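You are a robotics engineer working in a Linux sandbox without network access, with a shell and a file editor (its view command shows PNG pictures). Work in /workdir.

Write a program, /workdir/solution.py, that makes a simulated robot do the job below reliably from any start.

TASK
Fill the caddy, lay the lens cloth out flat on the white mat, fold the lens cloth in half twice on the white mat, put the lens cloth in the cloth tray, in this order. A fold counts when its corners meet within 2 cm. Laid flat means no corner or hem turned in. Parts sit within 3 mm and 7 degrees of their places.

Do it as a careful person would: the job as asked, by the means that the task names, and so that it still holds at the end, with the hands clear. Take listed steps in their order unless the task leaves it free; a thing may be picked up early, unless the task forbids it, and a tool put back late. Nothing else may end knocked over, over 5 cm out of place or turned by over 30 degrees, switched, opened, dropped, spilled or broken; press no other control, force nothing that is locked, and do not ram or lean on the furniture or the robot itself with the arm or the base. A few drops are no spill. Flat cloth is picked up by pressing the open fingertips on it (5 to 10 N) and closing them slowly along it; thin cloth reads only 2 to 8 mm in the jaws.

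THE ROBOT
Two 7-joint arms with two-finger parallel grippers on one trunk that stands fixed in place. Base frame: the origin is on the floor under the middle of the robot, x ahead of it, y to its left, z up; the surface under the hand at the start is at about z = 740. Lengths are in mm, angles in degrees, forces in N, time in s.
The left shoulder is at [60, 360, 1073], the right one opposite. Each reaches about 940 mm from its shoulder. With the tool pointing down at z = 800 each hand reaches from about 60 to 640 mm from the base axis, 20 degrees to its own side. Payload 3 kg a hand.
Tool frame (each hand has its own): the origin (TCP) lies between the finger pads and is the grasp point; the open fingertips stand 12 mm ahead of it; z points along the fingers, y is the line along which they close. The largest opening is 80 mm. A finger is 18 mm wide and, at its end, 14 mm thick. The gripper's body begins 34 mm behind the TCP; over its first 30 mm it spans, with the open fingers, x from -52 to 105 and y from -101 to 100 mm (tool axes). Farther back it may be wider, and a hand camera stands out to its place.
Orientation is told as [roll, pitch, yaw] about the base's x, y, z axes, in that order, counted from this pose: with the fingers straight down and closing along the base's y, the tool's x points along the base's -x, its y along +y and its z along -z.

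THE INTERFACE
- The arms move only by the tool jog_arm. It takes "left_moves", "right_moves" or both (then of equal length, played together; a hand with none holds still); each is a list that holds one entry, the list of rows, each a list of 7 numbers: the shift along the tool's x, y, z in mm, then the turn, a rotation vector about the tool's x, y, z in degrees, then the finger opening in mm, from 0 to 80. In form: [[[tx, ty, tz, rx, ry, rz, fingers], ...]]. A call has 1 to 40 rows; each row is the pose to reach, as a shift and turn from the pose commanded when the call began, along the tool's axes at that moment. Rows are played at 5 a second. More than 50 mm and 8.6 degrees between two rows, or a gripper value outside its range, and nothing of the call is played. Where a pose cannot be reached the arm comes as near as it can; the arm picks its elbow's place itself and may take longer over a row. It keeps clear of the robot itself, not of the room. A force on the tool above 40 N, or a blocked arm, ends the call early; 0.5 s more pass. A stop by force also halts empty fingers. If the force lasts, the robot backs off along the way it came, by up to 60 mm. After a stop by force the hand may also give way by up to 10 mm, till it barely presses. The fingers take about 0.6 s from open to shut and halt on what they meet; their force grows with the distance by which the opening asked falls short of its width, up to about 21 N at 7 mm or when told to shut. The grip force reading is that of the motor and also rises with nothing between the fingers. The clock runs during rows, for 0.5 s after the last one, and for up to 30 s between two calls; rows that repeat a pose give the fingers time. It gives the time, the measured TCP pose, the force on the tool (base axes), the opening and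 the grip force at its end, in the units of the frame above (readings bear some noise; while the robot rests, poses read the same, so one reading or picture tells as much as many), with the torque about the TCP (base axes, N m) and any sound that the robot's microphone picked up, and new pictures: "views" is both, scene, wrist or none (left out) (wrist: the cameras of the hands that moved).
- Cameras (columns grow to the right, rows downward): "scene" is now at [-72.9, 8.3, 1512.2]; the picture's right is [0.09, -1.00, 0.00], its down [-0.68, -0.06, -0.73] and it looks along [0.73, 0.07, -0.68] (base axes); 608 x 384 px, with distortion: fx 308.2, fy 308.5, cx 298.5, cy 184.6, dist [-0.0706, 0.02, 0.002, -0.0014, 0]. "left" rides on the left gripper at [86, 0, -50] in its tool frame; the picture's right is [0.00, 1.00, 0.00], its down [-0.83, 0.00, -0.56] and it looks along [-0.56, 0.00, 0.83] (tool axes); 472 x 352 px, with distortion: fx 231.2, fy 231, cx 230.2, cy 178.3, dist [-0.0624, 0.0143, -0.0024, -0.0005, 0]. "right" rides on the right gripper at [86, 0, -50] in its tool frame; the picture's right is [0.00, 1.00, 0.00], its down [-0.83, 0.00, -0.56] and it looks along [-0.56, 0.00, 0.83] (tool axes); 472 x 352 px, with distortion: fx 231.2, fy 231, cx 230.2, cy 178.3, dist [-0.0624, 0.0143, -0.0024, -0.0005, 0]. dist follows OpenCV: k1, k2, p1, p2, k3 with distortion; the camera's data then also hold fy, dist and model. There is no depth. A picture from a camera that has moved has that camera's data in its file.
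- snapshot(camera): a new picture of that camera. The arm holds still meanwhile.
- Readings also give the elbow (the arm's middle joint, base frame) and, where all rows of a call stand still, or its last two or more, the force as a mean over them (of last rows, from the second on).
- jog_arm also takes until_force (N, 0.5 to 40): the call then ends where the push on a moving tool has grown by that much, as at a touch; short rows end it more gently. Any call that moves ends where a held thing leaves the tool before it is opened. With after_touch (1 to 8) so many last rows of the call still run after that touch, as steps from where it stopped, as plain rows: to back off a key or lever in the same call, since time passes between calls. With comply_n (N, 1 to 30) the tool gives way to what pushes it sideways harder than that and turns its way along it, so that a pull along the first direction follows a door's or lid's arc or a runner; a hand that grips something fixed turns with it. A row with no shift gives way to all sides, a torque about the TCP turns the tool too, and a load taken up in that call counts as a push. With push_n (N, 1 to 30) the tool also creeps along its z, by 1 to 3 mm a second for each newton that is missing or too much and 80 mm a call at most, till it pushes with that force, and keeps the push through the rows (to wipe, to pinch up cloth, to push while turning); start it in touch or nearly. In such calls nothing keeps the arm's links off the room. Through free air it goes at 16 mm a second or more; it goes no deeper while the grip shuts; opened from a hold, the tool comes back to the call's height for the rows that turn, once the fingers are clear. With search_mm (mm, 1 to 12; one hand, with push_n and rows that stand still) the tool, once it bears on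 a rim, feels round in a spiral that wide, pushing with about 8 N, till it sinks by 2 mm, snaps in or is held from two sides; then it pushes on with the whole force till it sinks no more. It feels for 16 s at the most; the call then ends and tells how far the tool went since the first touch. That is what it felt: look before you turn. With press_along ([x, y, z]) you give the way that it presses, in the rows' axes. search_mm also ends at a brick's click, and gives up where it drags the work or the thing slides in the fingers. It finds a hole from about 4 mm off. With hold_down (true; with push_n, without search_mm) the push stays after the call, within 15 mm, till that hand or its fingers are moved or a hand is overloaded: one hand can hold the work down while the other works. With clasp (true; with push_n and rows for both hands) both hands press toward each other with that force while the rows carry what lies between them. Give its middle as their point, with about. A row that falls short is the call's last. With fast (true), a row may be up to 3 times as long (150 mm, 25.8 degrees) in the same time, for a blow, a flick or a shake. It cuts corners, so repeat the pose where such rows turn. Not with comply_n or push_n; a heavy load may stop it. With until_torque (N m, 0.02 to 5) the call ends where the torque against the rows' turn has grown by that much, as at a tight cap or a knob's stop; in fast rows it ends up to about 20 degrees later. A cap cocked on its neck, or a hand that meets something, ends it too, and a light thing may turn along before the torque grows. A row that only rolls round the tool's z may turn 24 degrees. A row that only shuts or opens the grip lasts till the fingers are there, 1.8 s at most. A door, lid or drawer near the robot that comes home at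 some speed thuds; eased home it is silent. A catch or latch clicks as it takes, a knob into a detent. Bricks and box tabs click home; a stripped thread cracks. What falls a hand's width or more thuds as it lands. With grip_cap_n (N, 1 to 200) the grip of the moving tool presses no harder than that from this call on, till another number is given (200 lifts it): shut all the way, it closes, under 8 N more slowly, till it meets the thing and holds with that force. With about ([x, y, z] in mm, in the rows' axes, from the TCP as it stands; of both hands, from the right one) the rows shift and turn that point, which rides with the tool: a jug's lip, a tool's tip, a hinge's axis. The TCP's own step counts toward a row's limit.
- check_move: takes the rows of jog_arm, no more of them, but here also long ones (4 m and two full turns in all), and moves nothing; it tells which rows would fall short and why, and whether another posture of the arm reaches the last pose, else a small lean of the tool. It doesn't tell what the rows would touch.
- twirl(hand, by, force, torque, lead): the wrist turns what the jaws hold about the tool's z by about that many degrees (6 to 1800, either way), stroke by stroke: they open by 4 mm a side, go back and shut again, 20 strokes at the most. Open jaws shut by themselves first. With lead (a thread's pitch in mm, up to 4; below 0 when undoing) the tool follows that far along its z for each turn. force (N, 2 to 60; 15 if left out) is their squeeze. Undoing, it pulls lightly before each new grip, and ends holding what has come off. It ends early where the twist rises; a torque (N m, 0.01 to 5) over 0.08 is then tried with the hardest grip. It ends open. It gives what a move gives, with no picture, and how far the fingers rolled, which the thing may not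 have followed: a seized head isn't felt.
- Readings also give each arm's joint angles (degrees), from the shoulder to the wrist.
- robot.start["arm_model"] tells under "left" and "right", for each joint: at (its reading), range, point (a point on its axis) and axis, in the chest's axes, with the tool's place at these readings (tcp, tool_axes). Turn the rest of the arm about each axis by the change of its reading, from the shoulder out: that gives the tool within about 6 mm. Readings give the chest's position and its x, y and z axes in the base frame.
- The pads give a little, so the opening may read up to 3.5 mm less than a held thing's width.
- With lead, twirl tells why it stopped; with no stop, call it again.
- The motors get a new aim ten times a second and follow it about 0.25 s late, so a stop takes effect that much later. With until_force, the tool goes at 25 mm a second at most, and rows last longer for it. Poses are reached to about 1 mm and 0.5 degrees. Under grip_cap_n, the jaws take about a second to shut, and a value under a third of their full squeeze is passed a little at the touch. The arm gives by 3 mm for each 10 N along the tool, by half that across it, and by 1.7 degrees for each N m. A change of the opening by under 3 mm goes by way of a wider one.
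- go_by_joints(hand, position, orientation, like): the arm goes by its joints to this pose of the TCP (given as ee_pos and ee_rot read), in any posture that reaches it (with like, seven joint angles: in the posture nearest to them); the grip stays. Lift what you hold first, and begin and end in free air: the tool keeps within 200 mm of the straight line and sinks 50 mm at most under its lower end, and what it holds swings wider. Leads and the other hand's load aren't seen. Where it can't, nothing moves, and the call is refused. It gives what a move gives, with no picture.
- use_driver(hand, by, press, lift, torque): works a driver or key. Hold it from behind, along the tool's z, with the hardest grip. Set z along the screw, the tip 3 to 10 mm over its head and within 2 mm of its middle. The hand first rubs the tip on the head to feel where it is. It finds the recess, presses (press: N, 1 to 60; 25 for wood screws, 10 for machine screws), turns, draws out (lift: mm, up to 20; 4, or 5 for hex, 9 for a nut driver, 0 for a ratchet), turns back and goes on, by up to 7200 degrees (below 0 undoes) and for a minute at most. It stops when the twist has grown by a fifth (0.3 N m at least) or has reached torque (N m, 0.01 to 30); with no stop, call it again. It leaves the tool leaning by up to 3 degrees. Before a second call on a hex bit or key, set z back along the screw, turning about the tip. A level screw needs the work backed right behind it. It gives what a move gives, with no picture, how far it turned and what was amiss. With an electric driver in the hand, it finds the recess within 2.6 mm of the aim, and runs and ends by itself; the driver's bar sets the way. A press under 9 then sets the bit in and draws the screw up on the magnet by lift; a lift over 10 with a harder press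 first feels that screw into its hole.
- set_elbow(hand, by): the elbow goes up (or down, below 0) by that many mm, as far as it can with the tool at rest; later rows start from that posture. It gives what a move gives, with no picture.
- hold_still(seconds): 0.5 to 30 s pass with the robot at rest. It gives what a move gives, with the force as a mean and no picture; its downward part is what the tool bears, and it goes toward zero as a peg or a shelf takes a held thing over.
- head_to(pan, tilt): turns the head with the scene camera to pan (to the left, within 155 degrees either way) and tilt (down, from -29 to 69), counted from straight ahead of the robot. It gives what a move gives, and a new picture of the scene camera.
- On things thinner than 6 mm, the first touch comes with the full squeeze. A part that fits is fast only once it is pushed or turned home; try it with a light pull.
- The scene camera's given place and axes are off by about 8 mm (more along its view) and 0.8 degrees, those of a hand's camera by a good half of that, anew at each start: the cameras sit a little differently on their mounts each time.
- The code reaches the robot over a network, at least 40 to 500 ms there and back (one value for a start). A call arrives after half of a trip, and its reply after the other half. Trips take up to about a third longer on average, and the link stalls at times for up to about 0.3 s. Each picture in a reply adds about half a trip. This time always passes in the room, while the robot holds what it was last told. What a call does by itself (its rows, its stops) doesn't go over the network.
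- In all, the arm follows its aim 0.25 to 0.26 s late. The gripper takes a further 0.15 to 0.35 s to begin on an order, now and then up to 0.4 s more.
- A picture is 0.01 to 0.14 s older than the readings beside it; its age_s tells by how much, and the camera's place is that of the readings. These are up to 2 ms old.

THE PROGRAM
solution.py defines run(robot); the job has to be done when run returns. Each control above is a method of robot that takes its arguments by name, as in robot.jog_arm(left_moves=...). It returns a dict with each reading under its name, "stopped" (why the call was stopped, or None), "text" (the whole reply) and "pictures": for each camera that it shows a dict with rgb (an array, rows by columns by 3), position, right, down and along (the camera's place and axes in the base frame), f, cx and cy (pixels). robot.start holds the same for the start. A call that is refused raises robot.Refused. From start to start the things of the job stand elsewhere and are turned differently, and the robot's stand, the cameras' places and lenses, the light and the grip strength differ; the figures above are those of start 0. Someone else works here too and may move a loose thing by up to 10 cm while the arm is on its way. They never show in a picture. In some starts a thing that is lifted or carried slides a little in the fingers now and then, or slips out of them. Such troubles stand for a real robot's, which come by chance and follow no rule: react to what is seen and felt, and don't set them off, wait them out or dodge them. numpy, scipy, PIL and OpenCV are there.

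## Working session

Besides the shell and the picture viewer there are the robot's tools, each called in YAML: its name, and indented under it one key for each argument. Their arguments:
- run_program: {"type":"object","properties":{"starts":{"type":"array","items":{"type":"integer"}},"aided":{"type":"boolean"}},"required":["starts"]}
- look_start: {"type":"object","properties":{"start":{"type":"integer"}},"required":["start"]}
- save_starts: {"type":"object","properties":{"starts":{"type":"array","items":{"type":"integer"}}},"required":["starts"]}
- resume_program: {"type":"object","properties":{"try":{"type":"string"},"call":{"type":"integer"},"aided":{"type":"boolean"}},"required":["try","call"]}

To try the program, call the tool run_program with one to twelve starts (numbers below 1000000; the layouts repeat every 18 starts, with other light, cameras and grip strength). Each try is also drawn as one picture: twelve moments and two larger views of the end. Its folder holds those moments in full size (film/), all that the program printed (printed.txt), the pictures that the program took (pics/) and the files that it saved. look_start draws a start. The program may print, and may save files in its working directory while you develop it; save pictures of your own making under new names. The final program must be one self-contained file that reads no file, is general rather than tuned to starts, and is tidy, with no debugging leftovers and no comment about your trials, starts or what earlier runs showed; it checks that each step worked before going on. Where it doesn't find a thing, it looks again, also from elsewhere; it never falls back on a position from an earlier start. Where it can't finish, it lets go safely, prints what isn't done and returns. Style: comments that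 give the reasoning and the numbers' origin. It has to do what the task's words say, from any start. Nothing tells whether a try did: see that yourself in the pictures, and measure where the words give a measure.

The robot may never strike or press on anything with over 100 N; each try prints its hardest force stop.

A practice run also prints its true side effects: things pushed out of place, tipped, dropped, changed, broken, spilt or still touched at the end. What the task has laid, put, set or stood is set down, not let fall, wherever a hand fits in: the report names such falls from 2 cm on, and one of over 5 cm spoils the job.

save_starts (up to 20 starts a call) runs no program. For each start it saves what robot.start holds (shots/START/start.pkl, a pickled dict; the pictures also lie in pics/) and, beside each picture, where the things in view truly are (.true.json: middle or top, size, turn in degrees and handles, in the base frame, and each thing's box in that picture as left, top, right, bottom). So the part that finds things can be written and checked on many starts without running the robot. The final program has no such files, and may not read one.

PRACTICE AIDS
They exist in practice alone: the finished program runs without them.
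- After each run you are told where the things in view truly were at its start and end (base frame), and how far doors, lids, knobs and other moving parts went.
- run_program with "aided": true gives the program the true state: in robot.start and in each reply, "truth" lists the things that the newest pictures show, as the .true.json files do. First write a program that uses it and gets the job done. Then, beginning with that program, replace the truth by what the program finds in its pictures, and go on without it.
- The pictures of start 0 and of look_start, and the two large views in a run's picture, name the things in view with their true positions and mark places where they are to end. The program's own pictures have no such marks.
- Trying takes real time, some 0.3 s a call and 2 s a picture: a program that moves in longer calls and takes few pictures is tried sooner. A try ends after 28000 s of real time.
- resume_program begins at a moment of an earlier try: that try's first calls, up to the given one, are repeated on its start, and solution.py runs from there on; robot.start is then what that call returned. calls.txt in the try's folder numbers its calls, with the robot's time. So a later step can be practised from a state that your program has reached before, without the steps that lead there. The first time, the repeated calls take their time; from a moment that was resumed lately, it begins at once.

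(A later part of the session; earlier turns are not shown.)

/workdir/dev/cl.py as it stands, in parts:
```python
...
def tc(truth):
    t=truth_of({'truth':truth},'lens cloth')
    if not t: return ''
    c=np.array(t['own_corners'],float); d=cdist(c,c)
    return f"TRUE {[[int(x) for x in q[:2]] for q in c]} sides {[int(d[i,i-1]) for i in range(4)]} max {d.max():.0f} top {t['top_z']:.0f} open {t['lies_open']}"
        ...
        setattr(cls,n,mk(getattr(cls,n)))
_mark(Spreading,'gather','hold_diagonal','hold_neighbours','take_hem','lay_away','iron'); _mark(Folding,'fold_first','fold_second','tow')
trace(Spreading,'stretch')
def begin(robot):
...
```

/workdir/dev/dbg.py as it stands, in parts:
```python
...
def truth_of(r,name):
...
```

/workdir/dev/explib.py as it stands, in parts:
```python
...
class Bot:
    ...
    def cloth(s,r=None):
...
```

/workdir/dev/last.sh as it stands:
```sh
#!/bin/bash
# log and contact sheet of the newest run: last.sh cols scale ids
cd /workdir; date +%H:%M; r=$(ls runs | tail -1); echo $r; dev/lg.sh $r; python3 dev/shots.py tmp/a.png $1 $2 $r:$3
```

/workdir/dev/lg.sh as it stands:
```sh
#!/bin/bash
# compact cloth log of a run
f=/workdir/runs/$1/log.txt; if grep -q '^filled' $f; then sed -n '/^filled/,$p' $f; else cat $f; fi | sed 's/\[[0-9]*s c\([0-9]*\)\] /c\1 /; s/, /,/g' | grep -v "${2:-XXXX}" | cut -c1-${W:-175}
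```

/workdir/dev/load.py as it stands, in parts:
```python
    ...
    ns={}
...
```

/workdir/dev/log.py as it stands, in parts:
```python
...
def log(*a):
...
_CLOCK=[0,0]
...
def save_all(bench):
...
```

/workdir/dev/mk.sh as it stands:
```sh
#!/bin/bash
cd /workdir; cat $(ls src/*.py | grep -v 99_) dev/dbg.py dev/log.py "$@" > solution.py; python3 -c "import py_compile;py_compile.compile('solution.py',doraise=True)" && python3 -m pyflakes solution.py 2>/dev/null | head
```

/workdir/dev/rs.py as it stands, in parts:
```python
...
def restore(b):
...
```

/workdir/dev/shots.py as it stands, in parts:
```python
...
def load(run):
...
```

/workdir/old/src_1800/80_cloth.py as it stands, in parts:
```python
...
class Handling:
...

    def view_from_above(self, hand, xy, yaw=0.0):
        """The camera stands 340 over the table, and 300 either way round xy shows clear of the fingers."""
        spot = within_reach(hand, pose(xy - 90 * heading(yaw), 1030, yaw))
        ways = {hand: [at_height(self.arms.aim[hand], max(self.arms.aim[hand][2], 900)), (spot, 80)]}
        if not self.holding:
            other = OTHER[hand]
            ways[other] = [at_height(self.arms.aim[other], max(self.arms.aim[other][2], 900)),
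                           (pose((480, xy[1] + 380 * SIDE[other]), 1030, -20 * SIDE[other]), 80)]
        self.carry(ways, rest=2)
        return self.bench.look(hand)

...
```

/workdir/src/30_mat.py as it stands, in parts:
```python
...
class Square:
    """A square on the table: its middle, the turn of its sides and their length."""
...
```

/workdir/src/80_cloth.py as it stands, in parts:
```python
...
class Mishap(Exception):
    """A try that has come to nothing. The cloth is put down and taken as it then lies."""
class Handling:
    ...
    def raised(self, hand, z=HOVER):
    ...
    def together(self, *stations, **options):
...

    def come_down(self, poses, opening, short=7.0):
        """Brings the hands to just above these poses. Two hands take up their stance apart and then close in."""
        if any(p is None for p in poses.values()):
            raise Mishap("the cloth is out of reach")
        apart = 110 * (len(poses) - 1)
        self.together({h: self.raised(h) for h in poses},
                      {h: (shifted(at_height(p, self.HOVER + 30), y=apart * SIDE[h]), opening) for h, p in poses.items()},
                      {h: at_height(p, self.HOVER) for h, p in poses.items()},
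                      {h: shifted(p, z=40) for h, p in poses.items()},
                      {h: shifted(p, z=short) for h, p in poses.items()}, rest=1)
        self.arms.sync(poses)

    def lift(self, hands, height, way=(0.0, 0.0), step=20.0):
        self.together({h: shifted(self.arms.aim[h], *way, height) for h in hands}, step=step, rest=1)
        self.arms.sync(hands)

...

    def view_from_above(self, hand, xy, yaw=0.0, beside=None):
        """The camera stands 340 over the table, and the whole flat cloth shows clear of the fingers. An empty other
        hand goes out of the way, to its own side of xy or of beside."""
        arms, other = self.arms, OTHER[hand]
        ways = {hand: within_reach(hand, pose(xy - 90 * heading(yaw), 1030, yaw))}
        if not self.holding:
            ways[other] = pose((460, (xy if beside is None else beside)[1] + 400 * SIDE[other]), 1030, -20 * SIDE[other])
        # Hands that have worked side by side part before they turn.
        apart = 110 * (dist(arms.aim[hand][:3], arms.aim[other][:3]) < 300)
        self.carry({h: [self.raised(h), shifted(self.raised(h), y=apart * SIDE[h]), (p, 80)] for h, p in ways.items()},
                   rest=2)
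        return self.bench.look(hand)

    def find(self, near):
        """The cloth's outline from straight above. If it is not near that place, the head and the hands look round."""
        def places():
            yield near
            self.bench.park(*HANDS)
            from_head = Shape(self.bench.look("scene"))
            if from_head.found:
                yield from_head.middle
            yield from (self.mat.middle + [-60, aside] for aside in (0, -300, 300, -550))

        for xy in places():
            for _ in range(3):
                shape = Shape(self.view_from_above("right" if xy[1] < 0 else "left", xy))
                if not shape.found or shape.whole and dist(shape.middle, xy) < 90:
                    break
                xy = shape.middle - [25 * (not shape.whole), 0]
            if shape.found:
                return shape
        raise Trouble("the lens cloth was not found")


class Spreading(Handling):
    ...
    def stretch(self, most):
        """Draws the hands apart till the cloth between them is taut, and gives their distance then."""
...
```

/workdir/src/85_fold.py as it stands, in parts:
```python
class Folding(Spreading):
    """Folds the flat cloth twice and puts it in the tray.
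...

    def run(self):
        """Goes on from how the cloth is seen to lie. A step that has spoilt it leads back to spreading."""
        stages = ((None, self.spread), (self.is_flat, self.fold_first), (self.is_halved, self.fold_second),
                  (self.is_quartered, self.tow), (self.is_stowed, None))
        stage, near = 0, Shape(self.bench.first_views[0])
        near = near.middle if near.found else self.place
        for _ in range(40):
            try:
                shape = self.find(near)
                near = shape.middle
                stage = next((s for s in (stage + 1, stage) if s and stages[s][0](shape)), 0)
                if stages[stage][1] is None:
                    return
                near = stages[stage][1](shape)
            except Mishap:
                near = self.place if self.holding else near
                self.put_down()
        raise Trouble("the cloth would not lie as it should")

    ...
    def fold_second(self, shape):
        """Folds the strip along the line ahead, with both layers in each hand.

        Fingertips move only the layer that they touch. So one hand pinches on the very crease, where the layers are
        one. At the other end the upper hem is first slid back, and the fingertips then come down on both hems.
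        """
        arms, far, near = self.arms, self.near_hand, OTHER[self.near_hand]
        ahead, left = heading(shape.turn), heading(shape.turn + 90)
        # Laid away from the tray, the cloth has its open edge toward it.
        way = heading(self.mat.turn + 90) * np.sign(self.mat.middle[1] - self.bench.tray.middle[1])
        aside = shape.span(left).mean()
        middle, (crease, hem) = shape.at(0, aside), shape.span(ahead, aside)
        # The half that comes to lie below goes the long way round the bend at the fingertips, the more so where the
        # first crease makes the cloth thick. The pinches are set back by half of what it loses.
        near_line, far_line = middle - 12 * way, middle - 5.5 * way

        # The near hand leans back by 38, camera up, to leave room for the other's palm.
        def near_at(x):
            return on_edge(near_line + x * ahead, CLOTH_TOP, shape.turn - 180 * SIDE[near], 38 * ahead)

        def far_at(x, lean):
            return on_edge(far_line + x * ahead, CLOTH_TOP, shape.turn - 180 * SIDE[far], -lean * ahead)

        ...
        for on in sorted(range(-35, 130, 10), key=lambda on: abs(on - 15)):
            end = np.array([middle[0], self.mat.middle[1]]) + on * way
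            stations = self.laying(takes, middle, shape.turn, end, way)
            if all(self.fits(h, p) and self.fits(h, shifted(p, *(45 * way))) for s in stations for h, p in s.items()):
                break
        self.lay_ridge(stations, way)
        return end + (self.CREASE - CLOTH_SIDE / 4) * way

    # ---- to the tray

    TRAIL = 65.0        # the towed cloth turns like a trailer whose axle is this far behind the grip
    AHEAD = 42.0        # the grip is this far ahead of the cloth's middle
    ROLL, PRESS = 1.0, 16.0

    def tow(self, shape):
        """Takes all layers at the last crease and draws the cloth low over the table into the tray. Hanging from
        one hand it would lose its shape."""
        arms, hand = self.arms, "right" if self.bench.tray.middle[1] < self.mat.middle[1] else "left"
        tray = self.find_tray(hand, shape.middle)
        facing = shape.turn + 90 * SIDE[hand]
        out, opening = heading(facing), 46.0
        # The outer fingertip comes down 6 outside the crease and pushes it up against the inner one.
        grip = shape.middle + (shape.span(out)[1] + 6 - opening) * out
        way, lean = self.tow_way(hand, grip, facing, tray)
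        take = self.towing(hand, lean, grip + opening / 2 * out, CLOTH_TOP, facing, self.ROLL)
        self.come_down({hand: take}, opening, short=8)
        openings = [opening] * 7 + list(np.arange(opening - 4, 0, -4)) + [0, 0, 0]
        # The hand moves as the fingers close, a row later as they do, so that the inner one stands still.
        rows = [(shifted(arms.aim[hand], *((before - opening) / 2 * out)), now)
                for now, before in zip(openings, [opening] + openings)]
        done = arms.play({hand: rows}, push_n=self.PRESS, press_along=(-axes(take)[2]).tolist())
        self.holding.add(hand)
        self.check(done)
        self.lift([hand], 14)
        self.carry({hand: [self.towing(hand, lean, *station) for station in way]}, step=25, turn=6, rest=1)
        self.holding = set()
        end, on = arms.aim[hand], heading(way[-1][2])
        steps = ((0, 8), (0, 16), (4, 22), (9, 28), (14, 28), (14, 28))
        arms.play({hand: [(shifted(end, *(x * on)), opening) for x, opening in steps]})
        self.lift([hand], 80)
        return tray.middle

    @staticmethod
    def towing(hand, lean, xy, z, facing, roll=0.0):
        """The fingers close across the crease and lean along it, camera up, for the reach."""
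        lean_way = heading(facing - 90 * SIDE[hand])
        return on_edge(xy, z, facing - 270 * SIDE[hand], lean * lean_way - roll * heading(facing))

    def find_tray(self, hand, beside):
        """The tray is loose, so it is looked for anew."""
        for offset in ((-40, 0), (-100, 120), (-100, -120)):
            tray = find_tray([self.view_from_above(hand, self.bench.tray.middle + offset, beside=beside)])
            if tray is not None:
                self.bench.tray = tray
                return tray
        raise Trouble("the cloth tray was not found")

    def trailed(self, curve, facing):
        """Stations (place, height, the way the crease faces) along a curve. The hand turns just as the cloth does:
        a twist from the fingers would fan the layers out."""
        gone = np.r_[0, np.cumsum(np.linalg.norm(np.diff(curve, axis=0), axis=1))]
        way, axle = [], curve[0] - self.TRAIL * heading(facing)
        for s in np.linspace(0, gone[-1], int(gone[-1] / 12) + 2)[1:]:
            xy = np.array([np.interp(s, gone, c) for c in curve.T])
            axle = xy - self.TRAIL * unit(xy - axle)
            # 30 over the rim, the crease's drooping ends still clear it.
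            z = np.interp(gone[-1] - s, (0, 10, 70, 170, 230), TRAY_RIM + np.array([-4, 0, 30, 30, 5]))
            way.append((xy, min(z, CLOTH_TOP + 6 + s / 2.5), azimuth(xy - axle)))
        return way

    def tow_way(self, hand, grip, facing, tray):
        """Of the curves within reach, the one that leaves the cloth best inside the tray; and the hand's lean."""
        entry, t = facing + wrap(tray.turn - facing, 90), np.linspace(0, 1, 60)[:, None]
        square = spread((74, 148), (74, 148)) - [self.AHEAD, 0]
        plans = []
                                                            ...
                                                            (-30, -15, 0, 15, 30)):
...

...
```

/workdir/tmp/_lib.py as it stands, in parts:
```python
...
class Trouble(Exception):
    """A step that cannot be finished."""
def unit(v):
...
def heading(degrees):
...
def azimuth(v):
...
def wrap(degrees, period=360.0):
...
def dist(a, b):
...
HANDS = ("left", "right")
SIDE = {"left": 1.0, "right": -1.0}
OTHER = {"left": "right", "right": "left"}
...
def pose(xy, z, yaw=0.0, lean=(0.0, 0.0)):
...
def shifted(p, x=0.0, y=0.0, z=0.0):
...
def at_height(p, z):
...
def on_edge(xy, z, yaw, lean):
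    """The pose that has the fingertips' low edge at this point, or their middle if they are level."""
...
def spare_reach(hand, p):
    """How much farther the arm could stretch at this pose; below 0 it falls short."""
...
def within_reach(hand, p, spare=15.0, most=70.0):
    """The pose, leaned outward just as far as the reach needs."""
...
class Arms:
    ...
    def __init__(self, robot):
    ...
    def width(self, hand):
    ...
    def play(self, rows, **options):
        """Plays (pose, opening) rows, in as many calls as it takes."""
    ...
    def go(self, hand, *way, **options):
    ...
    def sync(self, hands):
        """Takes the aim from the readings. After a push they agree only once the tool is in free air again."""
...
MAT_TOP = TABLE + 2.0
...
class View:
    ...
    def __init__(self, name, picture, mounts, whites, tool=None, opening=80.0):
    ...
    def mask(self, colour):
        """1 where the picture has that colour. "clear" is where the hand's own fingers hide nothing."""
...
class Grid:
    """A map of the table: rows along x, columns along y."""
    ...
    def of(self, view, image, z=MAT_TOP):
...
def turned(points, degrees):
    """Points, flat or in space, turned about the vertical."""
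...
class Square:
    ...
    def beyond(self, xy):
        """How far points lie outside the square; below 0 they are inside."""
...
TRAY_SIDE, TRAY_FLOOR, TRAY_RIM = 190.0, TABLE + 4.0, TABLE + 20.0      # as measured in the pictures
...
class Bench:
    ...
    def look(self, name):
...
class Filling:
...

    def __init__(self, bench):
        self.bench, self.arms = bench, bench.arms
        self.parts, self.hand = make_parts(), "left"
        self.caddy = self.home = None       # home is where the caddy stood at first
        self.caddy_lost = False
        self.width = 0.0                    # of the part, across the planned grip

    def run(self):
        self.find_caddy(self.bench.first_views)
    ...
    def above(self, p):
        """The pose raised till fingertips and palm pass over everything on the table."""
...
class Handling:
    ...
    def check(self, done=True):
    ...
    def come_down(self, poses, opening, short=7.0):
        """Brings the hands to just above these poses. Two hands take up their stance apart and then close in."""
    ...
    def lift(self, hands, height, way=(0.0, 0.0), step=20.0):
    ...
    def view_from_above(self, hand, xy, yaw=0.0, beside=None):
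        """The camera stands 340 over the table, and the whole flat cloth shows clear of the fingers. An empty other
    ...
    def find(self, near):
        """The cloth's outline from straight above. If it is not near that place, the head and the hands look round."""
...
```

resume_program:
  try: "062_start16"
  call: 200
  aided: true

```text
start 16: the program ran to its end; ended at 485 s after 16 calls; force stops 0; side effects: none; picture: runs/066_start16/film.png
truly, at the start (base frame, mm): air blower middle [692.0, 411.0, 794.0], turned -64.0 degrees; fluid bottle middle [668.0, 549.0, 782.0], turned -121.0 degrees; swab tube middle [655.0, 301.0, 780.0], turned 85.0 degrees; dust brush middle [741.0, 160.0, 775.0], turned 176.0 degrees; tissue pack middle [695.0, 341.0, 770.0], turned -177.0 degrees; lens cloth middle [609.0, -225.0, 757.0], its own corners [[692.0, -250.0, 741.0], [596.0, -316.0, 752.0], [563.0, -292.0, 741.0], [581.0, -95.0, 764.0]], 33% lying open; white mat top [740.0, 100.0, 742.0], turned -90.0 degrees; clean tray top [851.0, -208.0, 744.0], turned -90.0 degrees; caddy middle [810.0, 415.0, 752.0], turned -90.0 degrees
truly, at the end (base frame, mm): air blower middle [810.0, 508.0, 802.0], turned -64.0 degrees; fluid bottle middle [809.0, 453.0, 790.0], turned -121.0 degrees; swab tube middle [809.0, 406.0, 788.0], turned 85.0 degrees; dust brush middle [810.0, 363.0, 781.0], turned 175.0 degrees; tissue pack middle [809.0, 321.0, 778.0], turned 180.0 degrees; lens cloth middle [630.0, 145.0, 751.0], its own corners [[687.0, 74.0, 744.0], [688.0, 88.0, 746.0], [699.0, 81.0, 743.0], [694.0, 78.0, 743.0]], 24% lying open; white mat top [740.0, 100.0, 742.0], turned -90.0 degrees; clean tray top [851.0, -208.0,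 744.0], turned -90.0 degrees; caddy middle [809.0, 415.0, 752.0], turned -90.0 degrees
84
```

```bash
cd /workdir; cat runs/06[56]_start16/log.txt | cut -c1-150; python3 dev/shots.py tmp/a.png 4 0.8 065_start16:2-5 066_start16:2-5
```

```text
  start shot 1 w79.7 fwd [12, -2, 2, 11] side [4, 4, -4, -2] z [4, 3, 2, 1] max 14
{'mode': 'along', 'opening': 28}
  tip [620. 156.] 83
  over shot 2 w28.3 fwd [12, -2, 2, 11] side [4, 4, -4, -2] z [4, 3, 2, 1] max 14
  shut shot 3 w1.7 fwd [10, -3, 3, 12] side [3, 3, -3, -2] z [4, 2, 2, 1] max 16
  up shot 4 w1.7 fwd [16, -2, 2, 10] side [4, 4, -4, -4] z [4, 2, 1, 1] max 18
  free shot 5 w79.9 fwd [16, -2, 2, 9] side [4, 4, -4, -5] z [4, 2, 1, 1] max 18
[145. 149.] -2
  start shot 1 w79.7 fwd [12, -2, 2, 11] side [4, 4, -4, -2] z [4, 3, 2, 1] max 14
{'mode': 'across', 'opening': 64, 'inset': 10, 'z': 3}
  tip [620. 156.] 83
  over shot 2 w64.1 fwd [12, -2, 2, 11] side [4, 4, -4, -2] z [4, 3, 2, 1] max 14
  shut shot 3 w3.1 fwd [12, -2, 2, 6] side [4, 3, -3, -5] z [4, 3, 1, 1] max 14
  up shot 4 w2.2 fwd [12, -2, 2, 6] side [2, 4, -4, -8] z [4, 2, 1, 1] max 14
  free shot 5 w79.6 fwd [12, -2, 2, 5] side [2, 4, -4, -8] z [4, 2, 1, 1] max 14
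[144. 142.] 0
```

View /workdir/tmp/a.png

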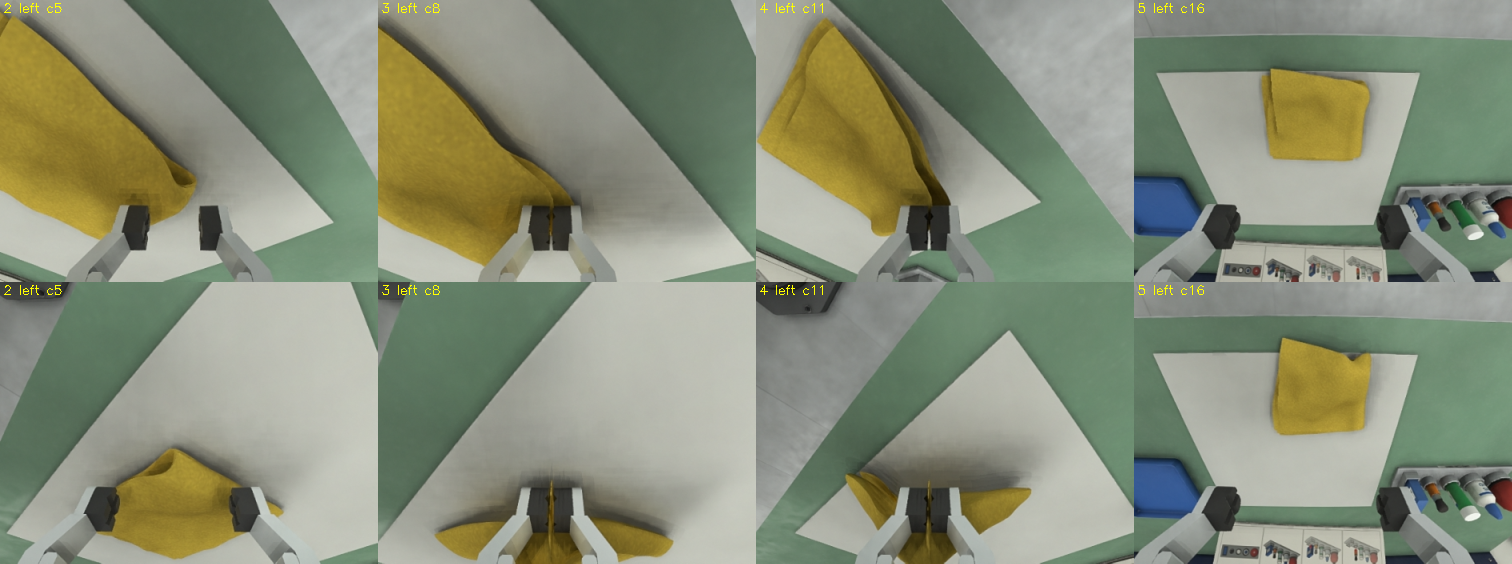

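```bash
cd /workdir; sed -n '1,75p' src/30_mat.py; grep -n "def find_tray" -A22 src/30_mat.py; grep -n "^def \|^class \|    def " src/20_view.py
```

```text
# ------------------------------------------------------------------ the mat, the cameras and the tray

MAT_SIDE = 340.0        # as measured in the hand cameras' pictures; calibrate() fits it anew


class Square:
    """A square on the table: its middle, the turn of its sides and their length."""

    def __init__(self, middle, turn, side):
        self.middle, self.turn, self.side = np.array(middle[:2], float), float(turn), float(side)

    def at(self, ahead, left):
        return self.middle + np.multiply.outer(ahead, heading(self.turn)) + np.multiply.outer(
            left, heading(self.turn + 90))

    def local(self, xy):
        return (np.asarray(xy)[..., :2] - self.middle) @ np.array([heading(self.turn), heading(self.turn + 90)]).T

    def beyond(self, xy):
        """How far points lie outside the square; below 0 they are inside."""
        return np.abs(self.local(xy)).max(-1) - self.side / 2


def find_mat(views):
    """The bright square with green table all round it, roughly; None if the pictures show none."""
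    grid = Grid((350, -900), (1150, 900), 5.0)
    shown = sum(grid.of(v, v.mask("clear")) for v in views)
    # Red tells the mat from the table whatever the cast is: the table has under half of the mat's red.
    red = sum(grid.of(v, np.log(v.raw[..., 0] + 10) * v.mask("clear")) for v in views) / np.maximum(shown, 1)
    along = np.arange(-150, 151, 15)
    red[shown < 0.9] = np.median(red[shown >= 0.9])
    best = (0.25, None)
    for turn in range(-45, 45, 5):
        steps = []
        for out in heading(turn + 90 * np.arange(4)).T:
            edge = out * MAT_SIDE / 2 + np.outer(along, left_of(out))
            steps.append(grid.mean_at(red, edge - 14 * out) - grid.mean_at(red, edge + 14 * out))
        score, middle = grid.peak((np.min(steps, 0) + np.mean(steps, 0)) / 2 * (shown > 0.9))
        if score > best[0]:
            best = (score, Square(middle, turn, MAT_SIDE))
    return best[1]


def mat_white(views, mat):
    """The colour of the bare mat: the bright half of what the pictures show of it."""
    spots = mat.at(*np.meshgrid(*[np.linspace(-140, 140, 15)] * 2)).reshape(-1, 2)
    colours = np.concatenate([sample(v.raw, v.pixels(lifted(spots, MAT_TOP))) for v in views])
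    colours = colours[colours.min(1) > 0]
    return np.median(colours[colours.min(1) >= np.median(colours.min(1))], 0)


def mat_edge_points(view, mat, reach):
    """Where the picture goes from mat to table, sought within reach of the mat's supposed edges.
    Gives (side, pixel, mm per pixel, height of the edge) for each find."""
    found, rgb = [], view.rgb
    for side in range(4):
        out = heading(mat.turn + 90 * side)
        edge = mat.middle + out * mat.side / 2
        # Seen from outside, the mat's thin flank shows as part of it.
        z = MAT_TOP - 1.0 * ((view.place[:2] - edge) @ out > 0)
        for along in np.linspace(-0.47, 0.47, 32) * mat.side:
            spot = edge + along * left_of(out)
            ends = view.pixels(lifted([spot, spot + out], z))
            if not view.inside(ends, 2).all():
                continue
            scale = 1 / dist(*ends)
            # Four samples a pixel; the step from mat to table is spread over 2.5 pixels either way.
            span, across = 10, np.arange(-reach - 3 * scale, reach + 3 * scale, scale / 4)
            pixels = view.pixels(lifted(spot + np.outer(across, out), z))
            colours = sample(rgb, pixels)
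            fall = -np.gradient(ndimage.gaussian_filter1d(colours[:, 0], 2))
            peak = int(np.argmax(fall))
            if not view.inside(pixels).all() or not span <= peak < len(across) - span:
                continue
125:def find_tray(views):
126-    """The blue square, to a few mm; None if the pictures show none."""
127-    grid = Grid((500, -800), (1150, 800), 4.0)
128-    blue = grid.share(views, "blue", TRAY_RIM - 6)
129-    edge = np.concatenate([turned(np.c_[np.ones(17), np.linspace(-0.8, 0.8, 17)], a) for a in range(0, 360, 90)])
130-    fits = [(*grid.peak(grid.mean_at(blue, turned(edge * (TRAY_SIDE / 2 - 6), a))
131-                        - grid.mean_at(blue, turned(edge * (TRAY_SIDE / 2 + 12), a))), a) for a in range(-45, 45, 2)]
132-    score, middle, turn = max(fits, key=lambda f: f[0])
133-    return Square(middle, turn, TRAY_SIDE) if score > 0.45 else None
134-
17:def is_colour(rgb, name):
25:class View:
29:    def __init__(self, name, picture, mounts, whites, tool=None, opening=80.0):
45:    def place(self):
49:    def axes(self):
53:    def rgb(self):
57:    def mask(self, colour):
64:    def _clear(self):
74:    def pixels(self, points):
87:    def rays(self, pixels):
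93:    def on_plane(self, pixels, z):
97:    def inside(self, pixels, margin=1.0):
101:def sample(image, pixels):
111:def lifted(xy, z):
116:class Grid:
119:    def __init__(self, low, high, cell):
124:    def place(self, row_column):
127:    def value(self, image, xy):
130:    def of(self, view, image, z=MAT_TOP):
133:    def share(self, views, colour, z=MAT_TOP):
142:    def mean_at(self, image, offsets):
150:    def peak(self, image):
154:def turned(points, degrees):
161:def spread(*spans):
```

```bash
cd /workdir; cp -r src old/src_1930; python3 - <<'EOF'
s=open('src/85_fold.py').read()
a=s.index("    # ---- to the tray")
s=s[:a]+'''    # ---- to the tray

    TRAIL = 100.0       # the towed cloth turns like a trailer whose axle is this far behind the grip
    BITE = 10.0         # the fingers close this far behind the corner's tip

    def stow(self, shape):
        """Draws the cloth low over the table into the tray, by the corner where both creases meet. All layers are one
        there; any other grip shifts them, and hanging from one hand the cloth would lose its shape.

        That corner ends up at the tray's far side, which is out of reach where the tray stands. So the tray is first
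        slid up beside the mat, with its diagonal along the way that the cloth comes.
        """
        hand = self.tray_hand
        if self.home is None:
            self.home = self.find_tray(self.bench.tray.middle, shape.middle)
            # 8 clear of the mat, and whole on the table.
            station = self.mat.middle + [-80, SIDE[hand] * ((self.mat.side + TRAY_SIDE * 2 ** 0.5) / 2 + 8)]
            self.slide_tray(station, azimuth(self.closed_corner(shape)[0] - station) + 45 * SIDE[hand])
            return shape.middle
        tray = self.bench.tray
        grip, facing = self.closed_corner(shape)
        self.come_down({hand: on_edge(grip, MAT_TOP + 3, facing, (0, 0))}, 76, short=0)
        # Without pressing: the fingers push both creases inward, and the corner rises between them.
        self.arms.play({hand: [(self.arms.aim[hand], w) for w in [*range(72, 0, -4), 0, 0, 0]]})
        self.holding.add(hand)
        self.check()
        entry = tray.turn + 45 + 90 * round((azimuth(tray.middle - grip) - tray.turn - 45) / 90)
        end = tray.middle + (dist(grip, shape.middle) + 3) * heading(entry)
        self.carry({hand: self.towing(grip, facing, end, entry)}, step=20, turn=6, rest=1)
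        self.holding = set()
        self.arms.play({hand: [(self.arms.aim[hand], w) for w in (8, 16, 24, 32, 40, 40)]})
        self.lift([hand], 80)
        return tray.middle

    def closed_corner(self, shape):
        """Where to grip it, and the way that it points."""
        facing = shape.turn + 135 * SIDE[self.tray_hand]
        out = heading(facing)
        along = shape.rim @ out
        tip = shape.rim[along > along.max() - 8].mean(0)
        return tip + (along.max() - tip @ out - self.BITE) * out, facing

    def towing(self, grip, facing, end, entry):
        """Poses along a curve. The hand turns just as the cloth does: a twist would fan the layers out."""
        t = np.linspace(0, 1, 60)[:, None]
        points = grip, grip + 20 * heading(facing), end - 0.6 * dist(grip, end) * heading(entry), end
        curve = sum(k * (1 - t) ** (3 - i) * t ** i * p for i, (k, p) in enumerate(zip((1, 3, 3, 1), points)))
        gone = np.r_[0, np.cumsum(np.linalg.norm(np.diff(curve, axis=0), axis=1))]
        way, axle = [], grip - self.TRAIL * heading(facing)
        for s in np.linspace(0, gone[-1], int(gone[-1] / 14) + 2)[1:]:
            xy = np.array([np.interp(s, gone, c) for c in curve.T])
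            axle = xy - self.TRAIL * unit(xy - axle)
            # The corner passes 25 over the rim, and comes down once the cloth's middle is in.
            z = np.interp(gone[-1] - s, (0, 10, 70, 230, 290), TRAY_RIM + np.array([-10, -6, 25, 25, 0]))
            way.append(on_edge(xy, min(z, MAT_TOP + 6 + s / 2), facing + wrap(azimuth(xy - axle) - facing), (0, 0)))
        return way

    def find_tray(self, near, beside):
        """The tray is loose, so it is looked for anew each time."""
        for offset in ((-40, 0), (-100, 120), (-100, -120)):
            tray = find_tray([self.view_from_above(self.tray_hand, near + offset, beside=beside)])
            if tray is not None:
                self.bench.tray = tray
                return tray
        raise Trouble("the cloth tray was not found")

    def slide_tray(self, middle, facing):
        """Slides the tray by its wall on the mat's side, till that wall faces this way."""
        arms, hand, side = self.arms, self.tray_hand, SIDE[self.tray_hand]
        for _ in range(3):
            tray = self.bench.tray
            now = self.wall + wrap(tray.turn - self.wall, 90)
            if dist(tray.middle, middle) < 15 and abs(now - facing) < 6:
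                return

            # Near the wall's end, for the reach, and high enough to clear a cloth on the floor.
            def holds(at, facing, lean):
                along = facing - 90 * side
                xy = at + (TRAY_SIDE / 2 - 1.5) * heading(facing) + 40 * heading(along)
                return on_edge(xy, TRAY_RIM - 10, along, -lean * heading(along))

            lean = next((lean for lean in range(0, 39, 2) if all(spare_reach(hand, holds(*place, lean)) > 8
                                                                 for place in ((tray.middle, now), (middle, facing)))), None)
            if lean is None:
                raise Trouble("the cloth tray is out of reach")
            self.come_down({hand: holds(tray.middle, now, lean)}, 20, short=0)
            arms.grip({hand: 0})
            if arms.width(hand) >= self.EMPTY:
                arms.go(hand, *[shifted(holds(tray.middle + share * (middle - tray.middle), now + share * (facing - now),
                                              lean), z=1) for share in np.linspace(0, 1, 12)], step=20, turn=5, rest=1)
                self.wall = facing
            arms.grip({hand: 16}, rows=2)
            self.lift([hand], 60)
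            self.find_tray(middle, self.mat.middle)
        raise Trouble("the cloth tray would not slide")

    def return_tray(self):
        if self.home is not None:
            side = SIDE[self.tray_hand]
            self.slide_tray(self.home.middle, wrap(self.home.turn, 90) - 90 * side)
            self.home = None
'''
s=s.replace('''    def run(self):
''','''    def __init__(self, bench):
        super().__init__(bench)
        self.tray_hand = "right" if bench.tray.middle[1] < self.mat.middle[1] else "left"
        self.home = None                            # where the tray belongs, while it stands beside the mat
        self.wall = -90 * SIDE[self.tray_hand]      # about the way that its wall on the mat's side faces

    def run(self):
''').replace("(self.is_quartered, self.tow)","(self.is_quartered, self.stow)").replace("""                if stages[stage][1] is None:
                    return
""","""                if stages[stage][1] is None:
                    return self.return_tray()
""")
s=s.replace('''        # Laid away from the tray, the cloth has its open edge toward it.
        way = heading(self.mat.turn + 90) * np.sign(self.mat.middle[1] - self.bench.tray.middle[1])
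''','''        way = heading(self.mat.turn + 90) * SIDE[self.tray_hand]        # the crease is to face the tray
''').replace("middle - 12 * way, middle - 5.5 * way","middle - 6 * way, middle - 3 * way")
open('src/85_fold.py','w').write(s)
s=open('dev/cl.py').read().replace("'fold_second','tow')","'fold_second','stow','slide_tray')")
s+='''
_ft=Folding.find_tray
def _ft2(self,*a):
    t=_ft(self,*a); q=truth_of({'truth':_SHOTS[-1]['truth']},'cloth tray') or {}; log(f'  c{_CLOCK[1]} tray shot {len(_SHOTS)-1}',t.middle.round().tolist(),t.turn,'TRUE',q.get('middle'),q.get('turn',q.get('turned'))); return t
Folding.find_tray=_ft2
'''
open('dev/cl.py','w').write(s)
EOF
cat > dev/y14.py <<'EOF'
def rel(truth,facing=90):
    c=np.array(truth_of({'truth':truth},'lens cloth')['own_corners'],float); l=turned(c[:,:2]-c[[0,3],:2].mean(0),-facing)
    o=[1,0,3,2]
    return f"fwd {(l[o,0]).round().astype(int).tolist()} side {l[o,1].round().astype(int).tolist()} z {(c[o,2]-742).astype(int).tolist()} max {cdist(c,c).max():.0f} at {c.mean(0)[:2].round()}"
def run(robot):
    b=begin(robot); A=b.arms; restore(b)
    try:
        f=Folding(b); s=f.find(np.array([680,80.])); xy=f.fold_second(s); s=f.find(xy); log(rel(_SHOTS[-1]['truth'],-90))
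        s=f.find(f.stow(s))
        c=f.carry
        def jaw_log(tag):
            v=b.look('right'); log(tag,v.shot,'w',A.width('right'),A.aim['right'][:4].round(),rel(v.truth,A.aim['right'][3]+45))
        def carry(ways,**k):
            if len(ways.get('right',[]))<15: return c(ways,**k)
            w=ways['right']; n=len(w); jaw_log('start')
            for i in range(4):
                part=w[i*n//4:(i+1)*n//4]; c({'right':part},**k); jaw_log('tow')
        f.carry=carry
        s=f.find(f.stow(s)); log(b.tray.middle,b.tray.beyond(s.rim).max()); f.return_tray(); f.find(b.tray.middle)
    except (Trouble,Mishap) as e: print('TROUBLE',e); b.look('left'); b.look('right')
    finally: save_all(b); print(round(time.time()-_T0))
EOF
dev/mk.sh dev/cl.py dev/rs.py dev/y14.py
```

```text
(no output)
```

```bash
cd /workdir; python3 - <<'EOF'
s=open('src/85_fold.py').read()
s=s.replace("on_edge(grip, MAT_TOP + 3, facing, (0, 0))","on_edge(grip, MAT_TOP + 3, facing - 180 * SIDE[hand], (0, 0))")
s=s.replace("""            way.append(on_edge(xy, min(z, MAT_TOP + 6 + s / 2), facing + wrap(azimuth(xy - axle) - facing), (0, 0)))
""","""            yaw = facing + wrap(azimuth(xy - axle) - facing) - 180 * SIDE[self.tray_hand]
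            way.append(on_edge(xy, min(z, MAT_TOP + 6 + s / 2), yaw, (0, 0)))
""")
open('src/85_fold.py','w').write(s)
EOF
sed -i "s/A.aim\['right'\]\[3\]+45/A.aim['right'][3]-135/" dev/y14.py; dev/mk.sh dev/cl.py dev/rs.py dev/y14.py
```

```text
(no output)
```

resume_program:
  try: "031_start16"
  call: 178
  aided: true

```text
start 16: the program ran to its end; ended at 496 s after 34 calls; force stops 0; side effects: none; picture: runs/067_start16/film.png
truly, at the start (base frame, mm): air blower middle [692.0, 411.0, 794.0], turned -64.0 degrees; fluid bottle middle [668.0, 549.0, 782.0], turned -121.0 degrees; swab tube middle [655.0, 301.0, 780.0], turned 85.0 degrees; dust brush middle [741.0, 160.0, 775.0], turned 176.0 degrees; tissue pack middle [695.0, 341.0, 770.0], turned -177.0 degrees; lens cloth middle [609.0, -225.0, 757.0], its own corners [[692.0, -250.0, 741.0], [596.0, -316.0, 752.0], [563.0, -292.0, 741.0], [581.0, -95.0, 764.0]], 33% lying open; white mat top [740.0, 100.0, 742.0], turned -90.0 degrees; clean tray top [851.0, -208.0, 744.0], turned -90.0 degrees; caddy middle [810.0, 415.0, 752.0], turned -90.0 degrees
truly, at the end (base frame, mm): air blower middle [810.0, 508.0, 802.0], turned -64.0 degrees; fluid bottle middle [809.0, 453.0, 790.0], turned -121.0 degrees; swab tube middle [809.0, 406.0, 788.0], turned 85.0 degrees; dust brush middle [810.0, 363.0, 781.0], turned 175.0 degrees; tissue pack middle [809.0, 321.0, 778.0], turned 180.0 degrees; lens cloth middle [677.0, 137.0, 748.0], its own corners [[747.0, 216.0, 744.0], [736.0, 193.0, 743.0], [727.0, 196.0, 746.0], [721.0, 211.0, 744.0]], 29% lying open; white mat top [740.0, 100.0, 742.0], turned -90.0 degrees; clean tray top [659.0, -210.0, 744.0], turned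 -128.0 degrees; cloth tray middle [659.0, -210.0, 750.0], turned -128.0 degrees
TROUBLE the cloth is not in the fingers
175
```

```bash
cd /workdir; W=170 dev/last.sh 4 0.8 2-13
```

```text
19:29
067_start16
c4 SEE shot 1 a0.480 at [683,79] t1 [142,278] blunt 13 hems 2  TRUE [[747,-61],[749,-59],[746,215],[747,212]] sides [273,3,274,3] max 276 top 752 open 0.51
  > fold_second c4
c18 SEE shot 2 a0.264 at [671,138] t0 [152,158] blunt 36 hems 0  TRUE [[747,216],[736,193],[727,196],[721,211]] sides [26,25,9,16] max 28 top 764 open 0.29
fwd [20,-2,2,18] side [2,13,-13,-7] z [1,2,2,4] max 28 at [733. 204.]
  > stow c18
  c20 tray shot 3 [848.0,-208.0] -3.0 TRUE None None
  > slide_tray c20
  c28 tray shot 4 [660.0,-208.0] -43.0 TRUE None None
c30 SEE shot 5 a0.263 at [671,138] t0 [152,158] blunt 38 hems 0  TRUE [[747,216],[736,193],[727,196],[721,211]] sides [26,25,9,16] max 28 top 764 open 0.29
  > stow c30
   c31 off right [626,80,757,45,0,0] [-46,-96,201,-6,0,0] [58,22,-27,108,12,52,-13]
  MISHAP c32 in stow: the cloth is not in the fingers [80.1,0.1]
```

View /workdir/tmp/a.png

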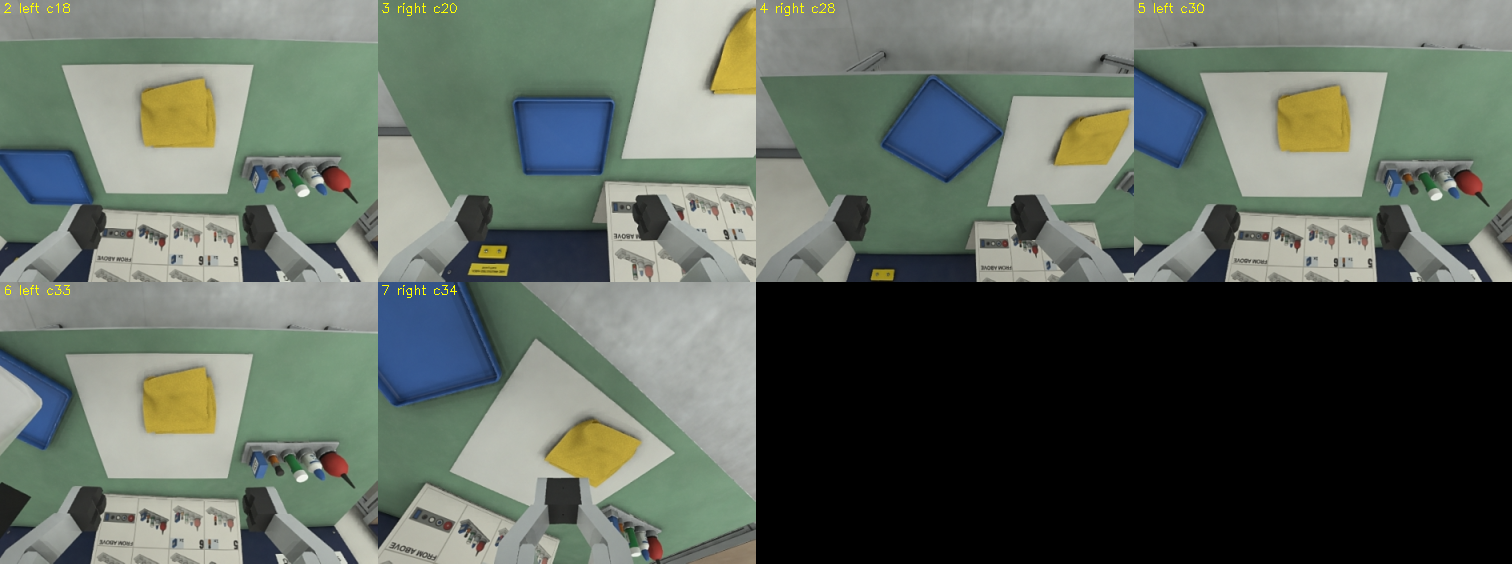

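```bash
cd /workdir; python3 - <<'EOF'
s=open('src/80_cloth.py').read()
old=s[s.index("    def come_down("):s.index("    def lift(")]
new='''    def make_way(self, hand, xy):
        """Where the other hand waits while this one works at xy; nothing if it holds the cloth."""
        other = OTHER[hand]
        if other in self.holding:
            return {}
        return {other: pose((460, np.clip(xy[1] * SIDE[other] + 400, 150, 800) * SIDE[other]), 1030, -20 * SIDE[other])}

    def travel(self, goals, openings, *onward, **options):
        """Takes the hands up and over to these poses. Hands that have worked side by side part before they turn."""
        apart = 110 * (dist(*(self.arms.aim[h][:3] for h in HANDS)) < 300)
        self.together({h: self.raised(h) for h in goals}, {h: shifted(self.raised(h), y=apart * SIDE[h]) for h in goals},
                      {h: (p, openings.get(h, 80)) for h, p in goals.items()},
                      *[{**goals, **station} for station in onward], **options)

    def come_down(self, poses, opening, short=7.0):
        """Brings the hands to just above these poses. Two hands take up their stance apart and then close in."""
        if any(p is None for p in poses.values()):
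            raise Mishap("the cloth is out of reach")
        apart = 110 * (len(poses) - 1)
        stance = {h: shifted(at_height(p, self.HOVER + 30), y=apart * SIDE[h]) for h, p in poses.items()}
        self.travel({**self.make_way(*next(iter(poses.items()))), **stance}, dict.fromkeys(poses, opening),
                    {h: at_height(p, self.HOVER) for h, p in poses.items()},
                    {h: shifted(p, z=short + 33) for h, p in poses.items()}, rest=1)
        # What earlier pushes have left between aim and readings is taken out before the last stretch.
        self.arms.sync(poses)
        self.together({h: shifted(p, z=short) for h, p in poses.items()}, step=20, rest=1)
        self.arms.sync(poses)
        if any(dist(self.arms.aim[h][:3], p[:3] + [0, 0, short]) > 8 for h, p in poses.items()):
            raise Mishap("the hands did not get to their places")

'''
s=s.replace(old,new)
old=s[s.index("    def view_from_above("):s.index("    def find(")]
new='''    def view_from_above(self, hand, xy, yaw=0.0):
        """The camera stands 340 over the table, and the whole flat cloth shows clear of the fingers."""
        over = within_reach(hand, pose(xy - 90 * heading(yaw), 1030, yaw))
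        self.travel({**self.make_way(hand, xy), hand: over}, {}, rest=2)
        return self.bench.look(hand)

'''
s=s.replace(old,new)
open('src/80_cloth.py','w').write(s)
s=open('src/85_fold.py').read()
old=s[s.index("    def find_tray("):s.index("    def slide_tray(")]
new='''    def find_tray(self, near):
        """The tray is loose, so it is looked for anew each time."""
        for offset in ((0, 0), (-100, 120), (-100, -120)):
            xy = near + offset
            for _ in range(2):
                view = self.view_from_above(self.tray_hand, xy)
                rough = find_tray([view])
                if rough is None:
                    break
                xy, tray = rough.middle, fit_tray(view, rough)
                if tray is not None:
                    self.bench.tray = tray
                    return tray
        raise Trouble("the cloth tray was not found")

'''
s=s.replace(old,new).replace("self.find_tray(self.bench.tray.middle, shape.middle)","self.find_tray(self.bench.tray.middle)").replace("self.find_tray(middle, self.mat.middle)","self.find_tray(middle)")
open('src/85_fold.py','w').write(s)
s=open('src/30_mat.py').read().rstrip('\n')+'''


def fit_tray(view, rough):
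    """The rim's outline, to a mm or two; None unless the picture shows it whole and from above."""
    grid = Grid(rough.middle - 150, rough.middle + 150, 1.5)
    blue = ndimage.binary_opening(grid.of(view, view.mask("blue") * view.mask("clear"), TRAY_RIM) > 0.5)
    middle, size, turn = cv2.minAreaRect(grid.xy[blue & (rough.beyond(grid.xy) < 20)].astype(np.float32))
    whole = np.all(abs(np.array(size) - TRAY_SIDE) < 9) and rough.beyond(view.place) < 25
    return Square(middle, wrap(turn, 90), TRAY_SIDE) if whole else None

'''
open('src/30_mat.py','w').write(s)
s=open('dev/cl.py').read().replace("q.get('middle'),q.get('turn',q.get('turned'))","{k:v for k,v in q.items() if k in ('top','middle','turn','turned_deg','turn_deg','yaw')}").replace("'cloth tray')","'clean tray')")
open('dev/cl.py','w').write(s)
s=open('dev/y14.py').read().replace("xy=f.fold_second(s); s=f.find(xy); ","")
open('dev/y15.py','w').write(s)
EOF
python3 - <<'EOF'
import pickle
d=pickle.load(open('/workdir/runs/067_start16/all.pkl','rb'))
print([t for t in d['shots'][3]['truth'] if 'tray' in t['name']])
EOF
dev/mk.sh dev/cl.py dev/rs.py dev/y15.py
```

```text
[{'name': 'clean tray', 'top': [851.0, -208.0, 744.0], 'size': [184.0, 184.0], 'yaw': -90.0}, {'name': 'cloth tray', 'centre': [851.0, -208.0, 750.0], 'size': [190.0, 190.0, 20.0], 'yaw': -90.0, 'tilt': 0, 'foot_top_z': [740.0, 760.0]}]
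```

resume_program:
  try: "048_start16"
  call: 200
  aided: true

```text
start 16: the program ran to its end; ended at 471 s after 18 calls; force stops 0; side effects: none; picture: runs/068_start16/film.png
truly, at the start (base frame, mm): air blower middle [692.0, 411.0, 794.0], turned -64.0 degrees; fluid bottle middle [668.0, 549.0, 782.0], turned -121.0 degrees; swab tube middle [655.0, 301.0, 780.0], turned 85.0 degrees; dust brush middle [741.0, 160.0, 775.0], turned 176.0 degrees; tissue pack middle [695.0, 341.0, 770.0], turned -177.0 degrees; lens cloth middle [609.0, -225.0, 757.0], its own corners [[692.0, -250.0, 741.0], [596.0, -316.0, 752.0], [563.0, -292.0, 741.0], [581.0, -95.0, 764.0]], 33% lying open; white mat top [740.0, 100.0, 742.0], turned -90.0 degrees; clean tray top [851.0, -208.0, 744.0], turned -90.0 degrees; caddy middle [810.0, 415.0, 752.0], turned -90.0 degrees
truly, at the end (base frame, mm): air blower middle [810.0, 508.0, 802.0], turned -64.0 degrees; fluid bottle middle [809.0, 453.0, 790.0], turned -121.0 degrees; swab tube middle [809.0, 406.0, 788.0], turned 85.0 degrees; dust brush middle [810.0, 363.0, 781.0], turned 175.0 degrees; tissue pack middle [809.0, 321.0, 778.0], turned 180.0 degrees; lens cloth middle [655.0, 79.0, 746.0], its own corners [[714.0, 142.0, 743.0], [710.0, 133.0, 743.0], [723.0, 140.0, 745.0], [724.0, 147.0, 744.0]], 28% lying open; white mat top [740.0, 100.0, 742.0], turned -90.0 degrees; clean tray top [851.0, -208.0, 744.0], turned -90.0 degrees; cloth tray middle [851.0, -208.0, 750.0], turned -90.0 degrees
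TROUBLE the cloth tray was not found
26
```

```bash
cd /workdir; W=170 dev/last.sh 4 0.8 1-13
```

```text
19:31
068_start16
c4 SEE shot 1 a0.257 at [651,77] t0 [148,148] blunt 28 hems 0  TRUE [[714,142],[710,133],[723,140],[724,147]] sides [11,9,14,7] max 20 top 765 open 0.28
fwd [12,2,-2,4] side [-9,-5,5,4] z [1,1,2,3] max 20 at [718. 140.]
  > stow c4
```

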